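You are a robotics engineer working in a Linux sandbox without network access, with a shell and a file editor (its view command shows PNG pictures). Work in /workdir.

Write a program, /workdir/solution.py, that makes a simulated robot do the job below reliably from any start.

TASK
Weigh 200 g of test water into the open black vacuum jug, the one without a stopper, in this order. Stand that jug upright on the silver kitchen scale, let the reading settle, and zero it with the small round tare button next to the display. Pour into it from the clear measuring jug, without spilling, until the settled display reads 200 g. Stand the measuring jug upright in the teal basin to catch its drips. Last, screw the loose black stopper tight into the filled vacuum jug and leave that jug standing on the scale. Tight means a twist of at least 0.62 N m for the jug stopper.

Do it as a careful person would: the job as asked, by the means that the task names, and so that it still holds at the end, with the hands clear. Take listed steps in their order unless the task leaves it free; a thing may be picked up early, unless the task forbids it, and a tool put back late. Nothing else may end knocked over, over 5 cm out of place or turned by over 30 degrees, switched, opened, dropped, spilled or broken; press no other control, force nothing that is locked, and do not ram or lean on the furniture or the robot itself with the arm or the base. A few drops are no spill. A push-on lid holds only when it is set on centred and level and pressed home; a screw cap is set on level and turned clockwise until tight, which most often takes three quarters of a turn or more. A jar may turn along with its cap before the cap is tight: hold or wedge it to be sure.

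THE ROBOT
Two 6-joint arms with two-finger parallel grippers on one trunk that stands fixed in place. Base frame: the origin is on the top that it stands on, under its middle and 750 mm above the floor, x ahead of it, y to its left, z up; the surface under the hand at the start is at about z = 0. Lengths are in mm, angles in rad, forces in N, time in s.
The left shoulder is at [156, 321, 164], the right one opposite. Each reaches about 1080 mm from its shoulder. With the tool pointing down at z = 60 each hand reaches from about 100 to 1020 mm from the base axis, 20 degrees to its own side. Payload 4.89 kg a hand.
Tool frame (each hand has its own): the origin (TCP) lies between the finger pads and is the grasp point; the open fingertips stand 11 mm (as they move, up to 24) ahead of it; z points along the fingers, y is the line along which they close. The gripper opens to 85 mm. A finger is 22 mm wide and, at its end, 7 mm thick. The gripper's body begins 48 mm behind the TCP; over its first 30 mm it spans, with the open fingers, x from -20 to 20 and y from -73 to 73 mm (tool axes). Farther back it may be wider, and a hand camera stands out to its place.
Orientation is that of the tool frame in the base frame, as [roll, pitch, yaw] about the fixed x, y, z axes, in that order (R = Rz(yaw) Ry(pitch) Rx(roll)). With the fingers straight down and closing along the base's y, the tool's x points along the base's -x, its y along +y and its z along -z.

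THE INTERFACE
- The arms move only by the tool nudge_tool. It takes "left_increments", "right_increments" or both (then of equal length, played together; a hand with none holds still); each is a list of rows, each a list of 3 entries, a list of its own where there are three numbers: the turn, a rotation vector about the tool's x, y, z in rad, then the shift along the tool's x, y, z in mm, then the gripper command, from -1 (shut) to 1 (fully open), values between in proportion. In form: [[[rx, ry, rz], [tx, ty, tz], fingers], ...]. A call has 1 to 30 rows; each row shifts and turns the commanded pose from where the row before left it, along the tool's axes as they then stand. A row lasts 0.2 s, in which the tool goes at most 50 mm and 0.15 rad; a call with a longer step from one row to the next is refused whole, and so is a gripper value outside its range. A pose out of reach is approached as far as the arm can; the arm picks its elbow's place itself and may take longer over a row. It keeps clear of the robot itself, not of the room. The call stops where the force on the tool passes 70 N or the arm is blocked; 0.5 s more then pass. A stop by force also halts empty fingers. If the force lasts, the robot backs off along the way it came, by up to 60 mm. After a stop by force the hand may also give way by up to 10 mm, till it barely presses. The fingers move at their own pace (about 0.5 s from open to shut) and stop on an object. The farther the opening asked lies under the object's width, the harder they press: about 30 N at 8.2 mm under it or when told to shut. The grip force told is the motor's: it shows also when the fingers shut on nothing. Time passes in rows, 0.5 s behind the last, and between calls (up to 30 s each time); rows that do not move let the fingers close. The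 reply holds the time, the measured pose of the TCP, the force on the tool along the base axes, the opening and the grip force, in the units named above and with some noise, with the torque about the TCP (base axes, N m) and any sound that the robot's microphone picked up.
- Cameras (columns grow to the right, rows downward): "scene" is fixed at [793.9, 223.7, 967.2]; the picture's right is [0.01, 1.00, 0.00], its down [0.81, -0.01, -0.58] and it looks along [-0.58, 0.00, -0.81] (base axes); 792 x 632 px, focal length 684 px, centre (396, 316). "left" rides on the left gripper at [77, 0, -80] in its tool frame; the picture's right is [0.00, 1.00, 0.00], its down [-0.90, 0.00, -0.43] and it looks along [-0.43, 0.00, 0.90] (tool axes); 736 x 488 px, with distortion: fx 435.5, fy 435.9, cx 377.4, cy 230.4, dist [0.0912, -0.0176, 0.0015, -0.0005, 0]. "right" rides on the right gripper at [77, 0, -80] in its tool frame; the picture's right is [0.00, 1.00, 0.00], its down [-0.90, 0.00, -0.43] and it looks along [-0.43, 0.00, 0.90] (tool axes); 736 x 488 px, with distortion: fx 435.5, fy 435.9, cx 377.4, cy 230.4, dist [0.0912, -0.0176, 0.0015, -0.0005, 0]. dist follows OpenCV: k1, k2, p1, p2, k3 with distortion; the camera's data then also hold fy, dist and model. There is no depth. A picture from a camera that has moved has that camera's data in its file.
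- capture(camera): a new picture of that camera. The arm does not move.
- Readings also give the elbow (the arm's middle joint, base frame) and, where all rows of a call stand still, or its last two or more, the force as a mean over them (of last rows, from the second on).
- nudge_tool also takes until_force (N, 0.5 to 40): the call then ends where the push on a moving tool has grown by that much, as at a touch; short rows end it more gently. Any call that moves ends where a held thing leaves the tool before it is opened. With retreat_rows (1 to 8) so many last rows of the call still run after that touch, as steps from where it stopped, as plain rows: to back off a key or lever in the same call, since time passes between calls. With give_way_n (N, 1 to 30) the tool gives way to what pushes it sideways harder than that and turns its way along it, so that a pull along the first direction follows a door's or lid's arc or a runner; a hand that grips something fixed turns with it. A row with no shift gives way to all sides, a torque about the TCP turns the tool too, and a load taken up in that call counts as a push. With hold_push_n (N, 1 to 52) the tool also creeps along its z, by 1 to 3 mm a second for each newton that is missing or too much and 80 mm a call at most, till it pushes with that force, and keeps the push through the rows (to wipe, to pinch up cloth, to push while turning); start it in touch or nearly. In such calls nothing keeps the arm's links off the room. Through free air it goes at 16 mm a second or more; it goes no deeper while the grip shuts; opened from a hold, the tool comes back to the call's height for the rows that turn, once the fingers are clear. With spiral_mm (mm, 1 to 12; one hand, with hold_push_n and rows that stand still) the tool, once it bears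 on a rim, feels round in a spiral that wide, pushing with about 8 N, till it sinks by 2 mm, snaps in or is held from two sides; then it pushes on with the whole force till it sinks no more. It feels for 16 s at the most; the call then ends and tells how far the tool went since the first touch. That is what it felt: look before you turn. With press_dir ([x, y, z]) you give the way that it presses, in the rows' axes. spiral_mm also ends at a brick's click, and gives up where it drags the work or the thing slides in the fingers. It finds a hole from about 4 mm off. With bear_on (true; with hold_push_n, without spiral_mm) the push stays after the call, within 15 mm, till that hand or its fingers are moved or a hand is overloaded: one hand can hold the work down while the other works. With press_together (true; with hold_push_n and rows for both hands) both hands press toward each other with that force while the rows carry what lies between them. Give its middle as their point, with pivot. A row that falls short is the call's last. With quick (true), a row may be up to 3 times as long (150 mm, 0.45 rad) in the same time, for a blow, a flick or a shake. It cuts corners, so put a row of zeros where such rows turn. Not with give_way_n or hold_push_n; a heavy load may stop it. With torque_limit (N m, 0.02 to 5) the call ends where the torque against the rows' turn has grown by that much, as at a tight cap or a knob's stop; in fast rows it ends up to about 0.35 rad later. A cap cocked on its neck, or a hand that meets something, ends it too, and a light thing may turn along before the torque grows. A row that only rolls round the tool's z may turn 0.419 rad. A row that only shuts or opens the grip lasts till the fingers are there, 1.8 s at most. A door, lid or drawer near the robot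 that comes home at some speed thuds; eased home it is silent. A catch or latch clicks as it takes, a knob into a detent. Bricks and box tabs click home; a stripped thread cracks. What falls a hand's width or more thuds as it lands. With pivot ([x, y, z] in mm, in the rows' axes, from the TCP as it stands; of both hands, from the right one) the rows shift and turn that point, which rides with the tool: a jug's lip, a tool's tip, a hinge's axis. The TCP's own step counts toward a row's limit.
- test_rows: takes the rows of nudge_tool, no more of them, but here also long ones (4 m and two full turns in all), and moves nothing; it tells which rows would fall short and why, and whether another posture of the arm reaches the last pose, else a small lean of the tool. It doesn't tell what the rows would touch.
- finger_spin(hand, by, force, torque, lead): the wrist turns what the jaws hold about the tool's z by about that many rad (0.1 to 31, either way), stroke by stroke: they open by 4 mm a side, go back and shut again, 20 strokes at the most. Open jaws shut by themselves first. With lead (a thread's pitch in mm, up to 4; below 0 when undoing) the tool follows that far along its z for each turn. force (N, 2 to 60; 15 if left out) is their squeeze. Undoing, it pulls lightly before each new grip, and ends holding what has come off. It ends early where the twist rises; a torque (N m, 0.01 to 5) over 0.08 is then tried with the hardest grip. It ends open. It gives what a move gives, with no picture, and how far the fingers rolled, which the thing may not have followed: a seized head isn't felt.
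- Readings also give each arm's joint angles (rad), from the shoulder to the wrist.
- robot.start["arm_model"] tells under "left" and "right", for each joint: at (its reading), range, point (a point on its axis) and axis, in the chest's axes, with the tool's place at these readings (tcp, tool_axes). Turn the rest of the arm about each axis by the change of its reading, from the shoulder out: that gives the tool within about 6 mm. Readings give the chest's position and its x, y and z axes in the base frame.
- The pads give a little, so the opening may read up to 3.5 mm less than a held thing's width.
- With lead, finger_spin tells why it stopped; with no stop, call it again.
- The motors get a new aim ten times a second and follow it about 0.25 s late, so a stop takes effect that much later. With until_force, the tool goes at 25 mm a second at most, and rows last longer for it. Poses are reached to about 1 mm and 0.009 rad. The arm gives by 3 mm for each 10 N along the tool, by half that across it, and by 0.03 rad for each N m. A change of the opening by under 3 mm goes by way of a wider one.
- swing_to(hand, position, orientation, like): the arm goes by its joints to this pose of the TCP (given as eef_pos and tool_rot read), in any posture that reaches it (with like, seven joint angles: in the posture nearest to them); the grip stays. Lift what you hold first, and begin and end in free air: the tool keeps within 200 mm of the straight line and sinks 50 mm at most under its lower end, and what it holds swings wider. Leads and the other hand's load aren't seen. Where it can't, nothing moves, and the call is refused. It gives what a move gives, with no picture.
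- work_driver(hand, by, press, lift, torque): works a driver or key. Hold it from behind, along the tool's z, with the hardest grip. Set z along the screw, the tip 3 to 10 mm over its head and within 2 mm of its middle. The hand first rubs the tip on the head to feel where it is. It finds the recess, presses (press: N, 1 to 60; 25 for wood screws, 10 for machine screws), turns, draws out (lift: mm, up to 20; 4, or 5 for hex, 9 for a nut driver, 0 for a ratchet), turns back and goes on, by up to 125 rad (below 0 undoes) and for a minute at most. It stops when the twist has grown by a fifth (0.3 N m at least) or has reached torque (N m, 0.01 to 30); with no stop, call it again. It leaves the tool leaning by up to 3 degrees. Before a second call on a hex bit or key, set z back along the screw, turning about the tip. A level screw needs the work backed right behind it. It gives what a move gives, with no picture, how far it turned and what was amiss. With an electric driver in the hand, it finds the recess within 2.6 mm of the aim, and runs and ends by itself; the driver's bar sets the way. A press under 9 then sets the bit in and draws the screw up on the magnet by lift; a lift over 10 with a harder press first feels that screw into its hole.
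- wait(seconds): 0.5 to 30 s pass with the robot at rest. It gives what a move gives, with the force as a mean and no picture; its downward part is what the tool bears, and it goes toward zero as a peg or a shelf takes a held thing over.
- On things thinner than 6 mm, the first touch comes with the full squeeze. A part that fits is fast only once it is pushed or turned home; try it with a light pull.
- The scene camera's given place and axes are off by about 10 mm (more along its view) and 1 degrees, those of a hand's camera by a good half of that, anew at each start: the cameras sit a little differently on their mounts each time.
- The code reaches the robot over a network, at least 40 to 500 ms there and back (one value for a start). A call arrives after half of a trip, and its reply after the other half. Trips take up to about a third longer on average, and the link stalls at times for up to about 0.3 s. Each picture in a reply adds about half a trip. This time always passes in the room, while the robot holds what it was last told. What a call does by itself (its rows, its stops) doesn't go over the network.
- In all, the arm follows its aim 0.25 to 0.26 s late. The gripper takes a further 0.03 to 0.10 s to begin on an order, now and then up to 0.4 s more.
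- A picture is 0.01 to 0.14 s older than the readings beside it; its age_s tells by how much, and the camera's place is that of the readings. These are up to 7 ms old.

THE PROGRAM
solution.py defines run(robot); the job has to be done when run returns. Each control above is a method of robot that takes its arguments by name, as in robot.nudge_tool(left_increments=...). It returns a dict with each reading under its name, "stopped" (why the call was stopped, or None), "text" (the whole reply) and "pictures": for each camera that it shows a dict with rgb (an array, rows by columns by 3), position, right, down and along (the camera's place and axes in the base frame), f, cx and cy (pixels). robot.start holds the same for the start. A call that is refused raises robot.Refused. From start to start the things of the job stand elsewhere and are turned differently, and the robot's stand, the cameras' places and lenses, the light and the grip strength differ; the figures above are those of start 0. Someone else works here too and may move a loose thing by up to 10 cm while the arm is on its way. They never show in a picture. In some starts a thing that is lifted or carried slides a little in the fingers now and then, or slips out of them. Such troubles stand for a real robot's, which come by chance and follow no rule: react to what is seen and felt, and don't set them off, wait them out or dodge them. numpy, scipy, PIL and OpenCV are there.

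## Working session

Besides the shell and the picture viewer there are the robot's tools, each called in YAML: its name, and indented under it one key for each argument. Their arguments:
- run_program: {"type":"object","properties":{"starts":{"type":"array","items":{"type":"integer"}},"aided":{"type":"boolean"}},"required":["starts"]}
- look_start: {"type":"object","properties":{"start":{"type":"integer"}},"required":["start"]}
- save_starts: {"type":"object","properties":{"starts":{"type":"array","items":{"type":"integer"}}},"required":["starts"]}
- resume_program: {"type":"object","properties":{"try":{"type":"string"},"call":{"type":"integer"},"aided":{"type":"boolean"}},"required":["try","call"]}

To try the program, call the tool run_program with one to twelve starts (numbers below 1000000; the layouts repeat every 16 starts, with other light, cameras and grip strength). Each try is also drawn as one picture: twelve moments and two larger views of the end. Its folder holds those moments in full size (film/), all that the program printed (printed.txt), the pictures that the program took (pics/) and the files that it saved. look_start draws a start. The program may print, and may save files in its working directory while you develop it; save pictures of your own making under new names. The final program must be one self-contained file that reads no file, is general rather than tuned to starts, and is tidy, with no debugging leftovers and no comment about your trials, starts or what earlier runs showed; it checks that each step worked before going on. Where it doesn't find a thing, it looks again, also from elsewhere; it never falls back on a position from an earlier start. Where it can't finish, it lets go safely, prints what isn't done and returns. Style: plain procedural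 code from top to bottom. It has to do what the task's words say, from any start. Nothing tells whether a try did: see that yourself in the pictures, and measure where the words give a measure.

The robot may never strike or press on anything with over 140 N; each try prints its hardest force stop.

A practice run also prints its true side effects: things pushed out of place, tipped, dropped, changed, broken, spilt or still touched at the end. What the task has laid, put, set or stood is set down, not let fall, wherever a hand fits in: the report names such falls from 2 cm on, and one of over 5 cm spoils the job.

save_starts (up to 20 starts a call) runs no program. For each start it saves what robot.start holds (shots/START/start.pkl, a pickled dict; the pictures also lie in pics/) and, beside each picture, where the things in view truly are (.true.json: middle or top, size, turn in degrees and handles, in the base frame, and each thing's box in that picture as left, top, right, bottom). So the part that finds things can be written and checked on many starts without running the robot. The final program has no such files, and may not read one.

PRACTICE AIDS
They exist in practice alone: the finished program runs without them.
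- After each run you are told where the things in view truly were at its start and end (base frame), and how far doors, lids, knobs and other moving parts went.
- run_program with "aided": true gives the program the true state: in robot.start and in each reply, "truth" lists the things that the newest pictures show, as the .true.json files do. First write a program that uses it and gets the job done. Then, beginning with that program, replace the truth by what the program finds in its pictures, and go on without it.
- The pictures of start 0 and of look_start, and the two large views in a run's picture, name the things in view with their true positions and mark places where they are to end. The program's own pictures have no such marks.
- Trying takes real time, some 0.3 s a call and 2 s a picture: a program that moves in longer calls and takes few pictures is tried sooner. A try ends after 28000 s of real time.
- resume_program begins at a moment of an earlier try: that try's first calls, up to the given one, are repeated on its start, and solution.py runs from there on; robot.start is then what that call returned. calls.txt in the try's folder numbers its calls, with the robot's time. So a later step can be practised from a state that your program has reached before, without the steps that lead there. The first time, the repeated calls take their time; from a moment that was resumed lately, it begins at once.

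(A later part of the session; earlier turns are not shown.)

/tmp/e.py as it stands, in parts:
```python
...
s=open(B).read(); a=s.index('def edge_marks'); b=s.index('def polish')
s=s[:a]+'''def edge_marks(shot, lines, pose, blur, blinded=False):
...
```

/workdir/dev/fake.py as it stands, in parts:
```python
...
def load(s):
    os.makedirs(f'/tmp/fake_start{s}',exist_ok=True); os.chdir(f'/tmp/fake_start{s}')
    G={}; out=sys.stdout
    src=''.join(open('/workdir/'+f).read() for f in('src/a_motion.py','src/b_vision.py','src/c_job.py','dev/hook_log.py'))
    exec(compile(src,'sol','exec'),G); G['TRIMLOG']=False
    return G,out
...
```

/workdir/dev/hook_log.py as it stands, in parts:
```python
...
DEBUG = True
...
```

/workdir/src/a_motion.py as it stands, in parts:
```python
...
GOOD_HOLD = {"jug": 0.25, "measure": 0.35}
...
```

```bash
cd /workdir; cat dev/hook_log.py; cat dev/build.sh; cat dev/brief.sh; cat dev/fakeall.sh; cat dev/sub.py; awk 'length>125{print FILENAME": "FNR": "length}' src/*.py; grep -n DEBUG -r dev/*.py | head -20; which pyflakes pylint flake8; python -c "import pyflakes" 
```

```text
# ======== DEV HOOK (logging only; perception is the real one) ========
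import sys, os, pickle, re, traceback, time as _time
DEBUG = True
bot.ocr = []; bot.q = (0, 0, (np.zeros(3), np.eye(3)))
sys.stdout = open("log.txt", "w", buffering=1)
np.set_printoptions(precision=2, suppress=True, linewidth=200)
TRUE = {}
def true_place(name):
    key = {'jug': 'vacuum jug', 'measure': 'measuring jug', 'basin': 'plastic basin', 'stopper': 'jug stopper', 'scale': 'kitchen scale tare button', 'stack': 'jug base'}[name]
    t = TRUE.get(key)
    if name == 'basin' and 'basin' in TRUE: return np.r_[TRUE['basin']['top'][:2], 0, 0]
    if t is None: return None
    c = np.array(t['centre'], float); a = radians(t.get('yaw', 0)); z = t.get('foot_top_z', [0])[0]
    if name == 'jug': return np.r_[(c+19*heading(a))[:2], z, wrap(a+pi)]
    if name == 'measure': return np.r_[(c-15*heading(a))[:2], z, a]
    if name == 'scale': return np.r_[c[:2], 0, radians(TRUE.get('kitchen scale pan', TRUE.get('kitchen scale', {'yaw': -90}))['yaw']+90)]
    return np.r_[c[:2], z if name == 'stopper' else 0, 0]
def say(*a): print('%d %.0fs' % (bot.robot.n, bot.reply['time']), *a)
def who(k=2):
    f = sys._getframe(k); L = []
    while f and len(L) < 3 and f.f_code.co_name not in ('run', '<module>'):
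        if not f.f_code.co_name.startswith(('w_', '<')): L.append(f.f_code.co_name)
        f = f.f_back
    return '<'.join(L)
class Spy:
    def __init__(s, robot): s.r = robot; s.start = robot.start; s.Refused = robot.Refused; s.note(robot.start); s.n = 0
    def note(s, r):
        for t in r.get('truth', []): TRUE[t['name']] = t
        s.last = r.get('truth', [])
        return r
    def __getattr__(s, k):
        def w_call(**kw):
            s.n += 1
            r = s.note(getattr(s.r, k)(**kw))
            if r.get('stopped') and 'as much as was asked' not in r['stopped']: say('   STOP', who(), r['stopped'][:300])
            h = [l for l in r.get('text', '').split('\n') if l.startswith('heard') or 'out of reach' in l or 'fall short' in l]
            if h: say('   ', h, who())
            return r
        return w_call
def wrapped(name):
    def deco(f):
        old = globals()[name]
        def w_f(*a, **k): return f(old, *a, **k)
        f.__code__ = f.__code__.replace(co_name='w_'+name); globals()[name] = w_f
    return deco
@wrapped('look')
def _(old, hand, *a):
    shot = old(hand, *a)
    d = dict(vars(shot)); d.update(v2=True, truth=dict(TRUE), seen=[t['name'] for t in bot.robot.last], places={n: true_place(n) for n in WORDS}, believed=dict(bot.places),
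        mount=bot.mount[hand], correction=bot.correction[hand], rgb=cv2.imencode('.png', shot.rgb)[1], load=shot.load and dict(vars(shot.load)), tilt=getattr(bot, 'tilt', 0))
    w = who().split('<'); f = sys._getframe(2); nm = f.f_locals.get('name', '')
    pickle.dump(d, open('s%03d_%s_%s.pkl' % (bot.robot.n, hand[0], '_'.join([w[0], nm] if nm else w[:2])), 'wb'))
    return shot
@wrapped('calibrate')
def _(old, hand, shots):
    old(hand, shots); say('calib', hand, len(shots), bot.correction[hand][0], 500*turn_vector(bot.correction[hand][1]))
@wrapped('best_place')
def _(old, name, shots, last=None, reach=None):
    p, q = old(name, shots, last, reach); t = true_place(name); e = ''
    if t is not None:
        e = p-t; e[3] = np.degrees(wrap(e[3])) if name in ('jug', 'measure', 'scale') else 0; e = 'err %s' % np.round(e, 1)
    say('place', name, who(), len(shots), reach, np.round(np.r_[p[:3], np.degrees(p[3])], 1), 'q %.2f' % q, e, 'LOW' if q < GOOD_FIT[name] else '')
    return p, q
@wrapped('check_load')
def _(old, hand, *a, **k):
    c = old(hand, *a, **k); l = bot.load[hand]; P = compose(measured(hand), l.pose); t = TRUE.get(WORDS[l.name] if l.name != 'stopper' else 'jug stopper'); e = ''
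    if t: e = 'err %s tilt %.1f true %s' % (np.round(carried(P, {'measure': (15, 0, 72.5), 'jug': (19, 0, 100), 'stopper': (0, 0, 16.5)}[l.name])-t['centre'], 1), np.degrees(np.arccos(min(1, P[1][2, 2]))), t['tilt'])
    say('load', l.name, who(), 'change %.1f%s' % (bot.change, '' if c else '-'), 'q %.2f' % bot.q[0], np.round(bot.q[2][0], 1), '%.1f' % np.degrees(turn_vector(bot.q[2][1])[1]), 'w', width(hand), e)
    return c
@wrapped('grams_shown')
def _(old):
    g = old(); say('grams', g, 'tilt %.2f' % getattr(bot, 'tilt', 0), 'brink %.2f' % bot.brink, 'real %.2f' % (np.degrees(np.arccos(min(1, compose(measured('right'), bot.load['right'].pose)[1][2, 2]))) if bot.load['right'] else 0), 'ocr', np.round(bot.ocr[-1][1:], 2) if bot.ocr else '')
    return g
@wrapped('set_fingers')
def _(old, hand, o):
    w = old(hand, o)
    if o == SHUT: say('shut', hand, who(), w, reading(hand, 'force'))
    return w
@wrapped('weight')
def _(old, hand):
    w = old(hand); say('weight', hand, w); return w
@wrapped('feel')
def _(old, hand, pose, *a):
    r = old(hand, pose, *a)
    if r: say('touch', hand, who(), measured(hand)[0], 'short by', measured(hand)[0]-pose[0], reading(hand, 'force'))
    return r
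@wrapped('trim')
def _(old, hand, pose, *a):
    n, e0 = bot.robot.n, measured(hand)[0]-bot.aim[hand][0]; old(hand, pose, *a)
    if TRIMLOG: say('trim', who(), bot.robot.n-n, e0, measured(hand)[0]-pose[0])
@wrapped('follow')
def _(old, hand, poses, **k):
    r = old(hand, poses, **k)
    if np.linalg.norm(measured(hand)[0]-bot.aim[hand][0]) > 8 or (r and 'as much as was asked' not in r): say('   OFF', who(), len(poses), measured(hand)[0], bot.aim[hand][0], joint_angles(hand), [l for l in bot.reply.get('text', '').split('\n') if not l.startswith(('left_', 'right_', 'chest', 'time', 'truth'))][:4])
    if 'torque_limit' in k: say('turn q7 %.2f' % joint_angles(hand)[6], measured(hand)[0]-in_mouth(0, 0)[:3]-STOPPER_GRIP*UP, reading(hand, 'force'), reading(hand, 'torque'), 'R', reading('right', 'force'), reading('right', 'torque'), 'lim %.2f' % k['torque_limit'])
    return r
@wrapped('roomiest')
def _(old, options, rate, enough=15.0, least=-4.0):
    seen = []
    def w_r(o):
        seen.append(rate(o)); return seen[-1]
    try: return old(options, w_r, enough, least)
    finally:
        if max(seen) < enough or len(seen) > 14: say('   room', who(), len(seen), '%.0f' % max(seen))
TRIMLOG = False
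@wrapped('run')
def _(old, robot):
    try: old(Spy(robot))
    except Exception: traceback.print_exc(file=sys.stdout)
    say('end')
#!/bin/bash
cd /workdir; cat src/a_motion.py src/b_vision.py src/c_job.py "$@" > solution.py; python3 -c "import ast;ast.parse(open('solution.py').read())"
#!/bin/bash
# short digest of runs: setbacks, lows, slides, dosing tail
for r in "$@"; do echo "=== $r"; grep -hE "^Trying|^Not done|^The |LOW|STOP|out of reach|Traceback|Error|thud|crack|could not" runs/$r/log.txt | cut -c1-210
awk '/ grams / && $6>40 {printf "g%s@%s/%s ", $4,$6,$8} / load / {c=$0; sub(/.*change /,"",c); sub(/ .*/,"",c); if (c+0>4.5) printf "[%s %s] ",$4,c} END{print ""}' runs/$r/log.txt | python3 -c "
import sys,itertools
w=sys.stdin.read().split(); print(' '.join(k for k,_ in itertools.groupby(w))[-${N:-900}:])"; done
cd /workdir; (python3 dev/fake.py 0 1 2 3 4 5 6 7 > /tmp/f1.txt 2>&1 &  python3 dev/fake.py 8 9 10 11 12 13 14 15 > /tmp/f2.txt 2>&1; wait); cat /tmp/f1.txt /tmp/f2.txt | cut -c1-620
def sub(path, old, new):
    s=open(path).read(); assert s.count(old)==1,(s.count(old),old); open(path,'w').write(s.replace(old,new))
A,B,C='/workdir/src/a_motion.py','/workdir/src/b_vision.py','/workdir/src/c_job.py'
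src/a_motion.py: 334: 126
src/a_motion.py: 496: 127
src/b_vision.py: 218: 135
src/b_vision.py: 274: 126
src/b_vision.py: 368: 128
src/b_vision.py: 380: 126
src/b_vision.py: 392: 134
src/b_vision.py: 431: 131
src/c_job.py: 145: 128
src/c_job.py: 532: 127
dev/hook_log.py:5:DEBUG = True
dev/t_cal.py:2:DEBUG=True
dev/t_find.py:3:    setup(run); S=load(run,'s0[0-3]*_survey'); DEBUG=True
dev/t_find.py:8:    DEBUG=False
dev/t_load.py:2:DEBUG=True
dev/t_ocr.py:2:setup('009_start0'); DEBUG=True; S=[]
dev/vis.py:4:DEBUG=Falsewhich: no pyflakes in (/usr/local/sbin:/usr/local/bin:/usr/sbin:/usr/bin:/sbin:/bin)
which: no pylint in (/usr/local/sbin:/usr/local/bin:/usr/sbin:/usr/bin:/sbin:/bin)
which: no flake8 in (/usr/local/sbin:/usr/local/bin:/usr/sbin:/usr/bin:/sbin:/bin)
Traceback (most recent call last):
  File "<string>", line 1, in <module>
    import pyflakes
ModuleNotFoundError: No module named 'pyflakes'
```

```bash
cd /workdir; ls runs/020_start45; cat runs/020_start45/printed.txt | head -30
```

```text
calls.txt
film
film.png
log.txt
pics
printed.txt
s006_r_overview_survey.pkl
s010_r_overview_survey.pkl
s014_r_overview_survey.pkl
s019_r_overview_survey.pkl
s025_l_overview_survey.pkl
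s029_l_overview_survey.pkl
s033_l_overview_survey.pkl
s038_l_overview_survey.pkl
s050_l_find_scale.pkl
s058_l_find_scale.pkl
s062_l_find_jug.pkl
s066_l_find_jug.pkl
s074_l_confirm_jug.pkl
s090_r_confirm_scale.pkl
s092_r_check_load_stand_jug_on_scale.pkl
s104_l_confirm_jug.pkl
s111_l_face_display_stand_jug_on_scale.pkl
s112_l_grams_shown_settled_grams.pkl
s114_l_grams_shown_settled_grams.pkl
s116_l_grams_shown_settled_grams.pkl
s125_l_confirm_scale.pkl
s140_l_face_display_zero_scale.pkl
s141_l_grams_shown_settled_grams.pkl
s143_l_grams_shown_settled_grams.pkl
s145_l_grams_shown_settled_grams.pkl
s152_r_find_measure.pkl
s156_r_find_measure.pkl
s160_r_confirm_measure.pkl
s178_l_face_display_pour.pkl
s179_l_grams_shown_settled_grams.pkl
s181_l_grams_shown_settled_grams.pkl
s183_l_grams_shown_settled_grams.pkl
s187_r_confirm_measure.pkl
s199_r_confirm_measure.pkl
s206_r_check_load_take_measure.pkl
s218_r_check_load_pour.pkl
s220_l_confirm_scale.pkl
s222_l_confirm_jug.pkl
s230_l_grams_shown_settled_grams.pkl
s232_l_grams_shown_settled_grams.pkl
s234_l_grams_shown_settled_grams.pkl
s235_r_check_load_re_aim.pkl
s237_l_grams_shown_watch_stream.pkl
s239_l_grams_shown_watch_stream.pkl
s240_r_check_load_re_aim.pkl
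s242_l_grams_shown_watch_stream.pkl
s244_l_grams_shown_watch_stream.pkl
s245_r_check_load_re_aim.pkl
s247_l_grams_shown_watch_stream.pkl
s249_l_grams_shown_watch_stream.pkl
s250_r_check_load_re_aim.pkl
s252_l_grams_shown_watch_stream.pkl
s254_l_grams_shown_watch_stream.pkl
s255_r_check_load_re_aim.pkl
s257_l_grams_shown_watch_stream.pkl
s259_l_grams_shown_watch_stream.pkl
s261_l_grams_shown_watch_stream.pkl
s262_r_check_load_re_aim.pkl
s264_l_grams_shown_watch_stream.pkl
s266_l_grams_shown_watch_stream.pkl
s268_l_grams_shown_watch_stream.pkl
s270_l_grams_shown_watch_stream.pkl
s271_r_check_load_re_aim.pkl
s273_l_grams_shown_watch_stream.pkl
s275_l_grams_shown_watch_stream.pkl
s277_l_grams_shown_watch_stream.pkl
s279_l_grams_shown_watch_stream.pkl
s281_l_grams_shown_watch_stream.pkl
s283_l_grams_shown_watch_stream.pkl
s285_l_grams_shown_watch_stream.pkl
s287_l_grams_shown_watch_stream.pkl
s288_r_check_load_re_aim.pkl
s290_l_grams_shown_watch_stream.pkl
s292_l_grams_shown_watch_stream.pkl
s294_l_grams_shown_watch_stream.pkl
s296_l_grams_shown_watch_stream.pkl
s298_l_grams_shown_watch_stream.pkl
s300_l_grams_shown_watch_stream.pkl
s302_l_grams_shown_settled_grams.pkl
s304_l_grams_shown_settled_grams.pkl
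s306_l_grams_shown_settled_grams.pkl
s307_r_check_load_re_aim.pkl
s309_l_grams_shown_settled_grams.pkl
s311_l_grams_shown_settled_grams.pkl
s313_l_grams_shown_settled_grams.pkl
s314_r_check_load_re_aim.pkl
s316_l_grams_shown_settled_grams.pkl
s318_l_grams_shown_settled_grams.pkl
s320_l_grams_shown_settled_grams.pkl
s321_r_check_load_re_aim.pkl
s324_l_grams_shown_settled_grams.pkl
s326_l_grams_shown_settled_grams.pkl
s328_l_grams_shown_settled_grams.pkl
s329_r_check_load_re_aim.pkl
s331_l_grams_shown_settled_grams.pkl
s333_l_grams_shown_settled_grams.pkl
s335_l_grams_shown_settled_grams.pkl
s336_r_check_load_re_aim.pkl
s338_l_grams_shown_settled_grams.pkl
s340_l_grams_shown_settled_grams.pkl
s342_l_grams_shown_settled_grams.pkl
s343_r_check_load_re_aim.pkl
s345_l_grams_shown_settled_grams.pkl
s347_l_grams_shown_settled_grams.pkl
s349_l_grams_shown_settled_grams.pkl
s350_r_check_load_re_aim.pkl
s352_l_grams_shown_settled_grams.pkl
s354_l_grams_shown_settled_grams.pkl
s356_l_grams_shown_settled_grams.pkl
s357_r_check_load_re_aim.pkl
s359_l_grams_shown_settled_grams.pkl
s361_l_grams_shown_settled_grams.pkl
s363_l_grams_shown_settled_grams.pkl
s364_r_check_load_re_aim.pkl
s366_l_grams_shown_settled_grams.pkl
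s368_l_grams_shown_settled_grams.pkl
s370_l_grams_shown_settled_grams.pkl
s371_r_check_load_re_aim.pkl
s373_l_grams_shown_settled_grams.pkl
s375_l_grams_shown_settled_grams.pkl
s377_l_grams_shown_settled_grams.pkl
s378_r_check_load_re_aim.pkl
s380_l_grams_shown_settled_grams.pkl
s382_l_grams_shown_settled_grams.pkl
s384_l_grams_shown_settled_grams.pkl
s387_l_grams_shown_settled_grams.pkl
s389_l_grams_shown_settled_grams.pkl
s391_l_grams_shown_settled_grams.pkl
s398_r_stand_measure_in_basin.pkl
s399_r_check_load_stand_measure_in_basin.pkl
s408_r_confirm_measure.pkl
s416_r_find_jug.pkl
s420_r_find_jug.pkl
s424_r_find_stopper.pkl
s428_r_find_stopper.pkl
s433_r_confirm_stopper.pkl
s442_r_check_load_take_stopper.pkl
s449_r_check_load_clear_hand.pkl
s465_r_overview_look_again.pkl
s469_r_overview_look_again.pkl
s473_r_overview_look_again.pkl
s478_r_overview_look_again.pkl
s484_l_overview_look_again.pkl
s488_l_overview_look_again.pkl
s492_l_overview_look_again.pkl
s497_l_overview_look_again.pkl
s506_r_find_jug.pkl
s510_r_find_jug.pkl
s514_r_find_stopper.pkl
s518_r_find_stopper.pkl
s523_r_confirm_stopper.pkl
s534_r_check_load_take_stopper.pkl
s541_r_check_load_clear_hand.pkl
s555_r_overview_look_again.pkl
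s559_r_overview_look_again.pkl
s563_r_overview_look_again.pkl
s568_r_overview_look_again.pkl
s574_l_overview_look_again.pkl
s578_l_overview_look_again.pkl
s582_l_overview_look_again.pkl
s587_l_overview_look_again.pkl
s596_r_find_jug.pkl
s600_r_find_jug.pkl
s604_r_find_stopper.pkl
s608_r_find_stopper.pkl
s613_r_confirm_stopper.pkl
s624_r_check_load_take_stopper.pkl
s629_r_confirm_jug.pkl
s659_l_confirm_jug.pkl
s698_l_confirm_jug.pkl
solution.py
```

```bash
cd /workdir; cp -r src dev/src_old_5
cat > dev/moved.py <<'E'
import sys,glob,pickle,numpy as np
np.set_printoptions(precision=0,suppress=True)
for run in sorted(glob.glob('/workdir/runs/'+sys.argv[1])):
    last={}; out=[]
    for f in sorted(glob.glob(run+'/s[0-9]*.pkl')):
        d=pickle.load(open(f,'rb'))
        for n,t in d.get('truth',{}).items():
            c=np.array(t.get('centre',t.get('top',[0,0,0])),float)
            if n in last and np.linalg.norm(c-last[n])>6 and n in d.get('seen',[n]):
                out.append((f.split('/')[-1][:-4],n,c-last[n]))
            last[n]=c
    print(run.split('/')[-1])
    seen=set()
    for o in out:
        if o[1] not in seen: print('   ',*o)
        seen.add(o[1])
E
python dev/moved.py '01[4789]*'; python dev/moved.py '020*'
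```

```text
014_start16
    s008_r_overview_survey jug base [  0.   0. -24.]
    s061_l_confirm_scale vacuum jug [ -66. -216.   28.]
014_start17
    s008_r_overview_survey jug base [  0.   0. -48.]
    s059_l_confirm_scale vacuum jug [ -26. -199.   31.]
    s217_r_check_load_take_measure measuring jug [ 1.  3. 17.]
014_start19
    s008_r_overview_survey jug base [ -1.   0. -24.]
    s060_l_confirm_scale vacuum jug [ -19. -280.   30.]
    s060_l_confirm_scale sticker [ 0. 48.  0.]
014_start21
    s011_r_overview_survey jug base [ 0.  0. 24.]
    s059_l_confirm_scale vacuum jug [  33. -253.   29.]
    s059_l_confirm_scale sticker [  0. -48.   0.]
    s133_r_check_load_take_measure measuring jug [ 1. -6. 16.]
014_start24
    s034_l_find_scale jug base [  0.   0. -24.]
    s059_l_confirm_scale vacuum jug [ -44. -286.   28.]
    s059_l_confirm_scale sticker [  0. -96.   0.]
014_start30
    s011_r_overview_survey jug base [ 0.  0. 24.]
    s043_l_find_jug sticker [  0. -48.   0.]
    s057_l_confirm_scale vacuum jug [-123. -222.   30.]
    s270_l_face_display_pour measuring jug [15. 11.  0.]
017_start16
    s095_r_confirm_scale vacuum jug [ -65. -212.   27.]
    s095_r_confirm_scale sticker [ 0. 48.  0.]
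    s108_l_face_display_zero_scale jug base [ 0.  0. 48.]
017_start17
    s008_r_overview_survey jug base [  0.   0. -48.]
    s060_r_confirm_scale vacuum jug [ -27. -199.   30.]
    s060_r_confirm_scale sticker [ 0. 48.  0.]
    s1002_l_grams_shown_flow_until_slow measuring jug [-156.  159.  199.]
017_start19
    s008_r_overview_survey jug base [ -1.   0. -24.]
    s061_r_confirm_scale vacuum jug [ -19. -281.   30.]
    s061_r_confirm_scale sticker [ 0. 48.  0.]
017_start21
    s011_r_overview_survey jug base [ 0.  0. 24.]
    s069_l_find_scale vacuum jug [  8. -45.   0.]
    s083_l_confirm_jug sticker [ 0. 48.  0.]
    s209_r_check_load_take_measure measuring jug [ 1. -4. 16.]
    s400_r_check_load_take_stopper jug stopper [-1.  0. 15.]
017_start24
    s034_l_find_scale jug base [  0.   0. -24.]
    s061_r_confirm_scale vacuum jug [ -45. -285.   27.]
    s061_r_confirm_scale sticker [  0. -48.   0.]
    s132_l_face_display_pour measuring jug [14. 11.  0.]
    s319_r_check_load_take_stopper jug stopper [-1.  0. 15.]
017_start28
    s008_r_overview_survey jug base [  0.   0. -48.]
    s047_l_confirm_jug sticker [  0. -96.   0.]
    s066_r_confirm_scale vacuum jug [-122. -323.   26.]
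017_start30
    s011_r_overview_survey jug base [ 0.  0. 24.]
    s043_l_find_jug sticker [  0. -48.   0.]
    s059_r_confirm_scale vacuum jug [-122. -223.   30.]
017_start31
    s009_r_overview_survey jug base [  0.   0. -48.]
    s044_l_find_jug sticker [  0. -48.   0.]
    s060_r_confirm_scale vacuum jug [-141. -332.   68.]
    s1000_l_grams_shown_flow_until_slow measuring jug [-150.  156.  200.]
018_start32
    s063_r_confirm_scale vacuum jug [ -67. -217.   27.]
    s063_r_confirm_scale sticker [ 0. 48.  0.]
    s076_l_face_display_zero_scale jug base [ 0.  0. 24.]
    s146_r_check_load_take_measure measuring jug [ 1.  4. 15.]
    s327_r_check_load_take_stopper jug stopper [ 0.  1. 14.]
018_start35
    s011_r_overview_survey jug base [ 1.  0. 24.]
    s059_r_confirm_scale vacuum jug [ -21. -279.   21.]
    s059_r_confirm_scale sticker [ 0. 48.  0.]
    s140_l_face_display_pour measuring jug [21. 17.  0.]
    s360_r_check_load_take_stopper jug stopper [ 0.  1. 15.]
018_start44
    s009_r_overview_survey jug base [  0.   0. -48.]
    s065_r_confirm_scale vacuum jug [-103. -323.   31.]
    s149_r_check_load_take_measure measuring jug [ 1.  3. 17.]
    s226_r_stand_measure_in_basin sticker [  0. -48.   0.]
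    s363_r_check_load_take_stopper jug stopper [ 0. -1. 15.]
018_start46
    s011_r_overview_survey jug base [ 0.  0. 24.]
    s043_l_find_jug sticker [  0. -48.   0.]
    s065_r_confirm_scale vacuum jug [-122. -223.   30.]
    s139_l_face_display_pour measuring jug [14.  9.  0.]
    s471_r_check_load_take_stopper jug stopper [ 1. -1. 15.]
019_start36
    s010_r_overview_survey jug base [  0.   0. -48.]
    s091_r_overview_look_again vacuum jug [ -6. -23.   0.]
    s142_l_find_jug sticker [ 0. 48.  0.]
    s223_r_check_load_take_stopper jug stopper [ 0.  0. 15.]
019_start38
    s057_l_find_jug sticker [  0. -48.   0.]
    s078_r_confirm_scale vacuum jug [ -89. -228.   40.]
    s098_l_face_display_stand_jug_on_scale jug base [ 0.  0. 48.]
    s136_r_check_load_take_stopper jug stopper [-1.  0. 16.]
020_start34
    s045_l_find_scale jug base [  0.   0. -24.]
    s075_r_confirm_scale vacuum jug [  21. -250.   35.]
    s162_l_face_display_pour measuring jug [9. 3. 0.]
    s414_r_confirm_measure sticker [  0. -48.   0.]
    s453_r_check_load_take_stopper jug stopper [ 0.  0. 15.]
020_start39
    s045_l_find_scale jug base [  0.   0. -24.]
    s079_r_confirm_scale vacuum jug [-202. -259.   36.]
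    s172_l_face_display_pour measuring jug [8. 3. 0.]
    s366_r_confirm_measure sticker [  0. -48.   0.]
    s406_r_check_load_take_stopper jug stopper [-1.  0. 15.]
020_start43
    s010_r_overview_survey jug base [ -1.   0. -24.]
    s084_r_confirm_scale vacuum jug [ -20. -252.   40.]
    s084_r_confirm_scale sticker [  0. -96.   0.]
    s299_l_face_display_pour measuring jug [17. 17.  0.]
    s616_r_check_load_take_stopper jug stopper [ 1. -1. 15.]
020_start45
    s010_r_overview_survey jug base [  0.   0. -24.]
    s090_r_confirm_scale vacuum jug [  -3. -213.   40.]
    s178_l_face_display_pour measuring jug [15. 16.  0.]
    s408_r_confirm_measure sticker [  0. -48.   0.]
    s442_r_check_load_take_stopper jug stopper [ 0.  0. 14.]
```

```bash
cd /workdir; awk 'length>120{print FILENAME":"FNR": "length": "$0}' src/*.py; cat > dev/unused.py <<'E'
import ast,re,sys
s=open('/workdir/solution.py').read(); t=ast.parse(s)
names=[n.name for n in t.body if isinstance(n,(ast.FunctionDef,ast.ClassDef))]
for n in t.body:
    if isinstance(n,ast.Assign):
        names+=[x.id for tg in n.targets for x in ast.walk(tg) if isinstance(x,ast.Name)]
    if isinstance(n,(ast.Import,ast.ImportFrom)): names+=[(a.asname or a.name) for a in n.names]
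loads=[x.id for x in ast.walk(t) if isinstance(x,ast.Name) and isinstance(x.ctx,ast.Load)]
print('unused globals',[n for n in names if n not in loads])
import builtins
for f in t.body:
    if isinstance(f,ast.FunctionDef):
        st={x.id for x in ast.walk(f) if isinstance(x,ast.Name) and isinstance(x.ctx,ast.Store)}|{a.arg for x in ast.walk(f) if isinstance(x,ast.arguments) for a in x.args+([x.kwarg] if x.kwarg else [])}|{x.name for x in ast.walk(f) if isinstance(x,(ast.FunctionDef,ast.ExceptHandler)) and x is not f and x.name}
        ld={x.id for x in ast.walk(f) if isinstance(x,ast.Name) and isinstance(x.ctx,ast.Load)}
        if st-ld-{'_'}: print(f.name,'unused',st-ld-{'_'})
        und=ld-st-set(names)-set(dir(builtins))
        if und: print(f.name,'UNDEFINED',und)
        sh=st&set(names)
        if sh: print(f.name,'shadows',sh)
print('bot attrs',sorted(set(re.findall(r'bot\.(\w+)',s))))
E
dev/build.sh; python dev/unused.py
```

```text
src/a_motion.py:334: 126:     for between in sweep((REST[hand], tool_axes(pi)), (pose[0], turn(UP * (pi - side)) @ pose[1]), speed=200, spin_speed=0.5):
src/a_motion.py:496: 127:     travel(hand, options[0] if other is None else roomiest(options, lambda pose: room_at(hand, [pose], room, other=other), 35))
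src/b_vision.py:87: 121:                                          plans[a][0][i - half:i + half + 1, j - half:j + half + 1], cv2.TM_CCOEFF_NORMED)
src/b_vision.py:92: 123:                 matches.append((a, b, grid[i, j], grid[i, j] + np.r_[np.add((row, column), fine) - wide + half, 0] * step))
src/b_vision.py:112: 122:         change = least_squares(lambda c: np.r_[(on_bench(c, *ends[0]) - on_bench(c, *ends[1])).ravel(), c * scatter / 10],
src/b_vision.py:202: 122:         lines += [along_line([(-35, 16 * side, 198), (-46, 13.5 * side, 199), (-60, 6 * side, 200), (-60.5, 0, 200)], 2.5)
src/b_vision.py:218: 135:             wall = np.stack([radius * cos(angle), radius * sin(angle), height, spread * cos(angle), spread * sin(angle), rise], axis=1)
src/b_vision.py:254: 121:     """The best scoring pose near the given one. The freedoms are shifts (0 to 2) and turns (3 to 5) in its own frame."""
src/b_vision.py:274: 126:         x, y = np.mgrid[-int(radius / step) - 2:int(radius / step) + 3, -int(radius / step) - 2:int(radius / step) + 3] * step
src/b_vision.py:352: 121:     if name == "scale" and edge_marks(shot, fixed_lines(name), frame(before), 0, True)[1] < 0.3 * len(fixed_lines(name)):
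src/b_vision.py:368: 128:     return np.stack([radius * cos(radians(angle)), radius * sin(radians(angle)), height], axis=-1), ink[5:-5].astype(np.float32)
src/b_vision.py:372: 121:     """Like likeness, for a thing in the fingers. The water distorts the measuring jug's foot: its rim and ticks tell."""
src/b_vision.py:380: 126:     ticks = cv2.matchTemplate(*(cv2.GaussianBlur(image, (0, 0), 0.7 + blur) for image in (ridges, ink)), cv2.TM_CCOEFF_NORMED)
src/b_vision.py:392: 134:     tool, freedoms, shifts = (tool_pose(shot), [0, 1, 2, 4], (0, -4, 4, -8, 8)) if hand == "right" else (measured(hand), [2, 4], (0,))
src/b_vision.py:431: 131:             marks.append([cv2.dilate(cv2.matchTemplate(cell, glyph, cv2.TM_CCOEFF_NORMED), np.ones((3, 3))) for glyph in glyphs()])
src/b_vision.py:477: 122:     options = [viewpoint("left", on_thing(scale, DISPLAY), distance, scale[3] + radians(towards), radians(pitch), [mouth])
src/c_job.py:124: 122:     middle = [((first[0] + last[0]) / 2 + aside * across, (first, last)[turn_first][1])] if turn_first is not None else []
src/c_job.py:145: 128:     ends = [(relative, end, min(room_for(relative, jug), room_for(relative, end))) for relative in jug_grips() for end in goals]
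src/c_job.py:219: 123:     manner = roomiest(options, lambda option: room_at(hand, tare_approach(tare_press(away, *option)), room, other=NOTHING))
src/c_job.py:304: 122:     """The tool's pose for a tilt of the measuring jug, in degrees. The lip comes over the mouth before water can flow."""
src/c_job.py:384: 125:                            lambda a: room_at(hand, [pouring_pose(load, a, tilt) for tilt in tilts], room, load, NOTHING), 10)
src/c_job.py:495: 123:     side = roomiest(radians([270, 240, 300, 210, 180]), lambda a: room_at(hand, [at_depth(a, -50), at_depth(a, 12)], room))
src/c_job.py:532: 127:     poses = [(axis + spin @ (position - axis), spin @ rotation) for spin in (turn(-angle * k / 10 * UP) for k in range(1, 11))]
unused globals ['run']
hand_balls shadows {'tip'}
bench_matches shadows {'likeness'}
hidden_by_hand shadows {'tip'}
polish shadows {'twist'}
check_load UNDEFINED {'DEBUG'}
read_display UNDEFINED {'DEBUG'}
tare_press shadows {'tip'}
bot attrs ['Refused', 'aim', 'arms', 'brink', 'change', 'chest', 'corner', 'correction', 'load', 'mount', 'ocr', 'opening', 'places', 'q', 'reply', 'robot', 'screwed', 'start', 'tare_pressed', 'tilt', 'towards']
```

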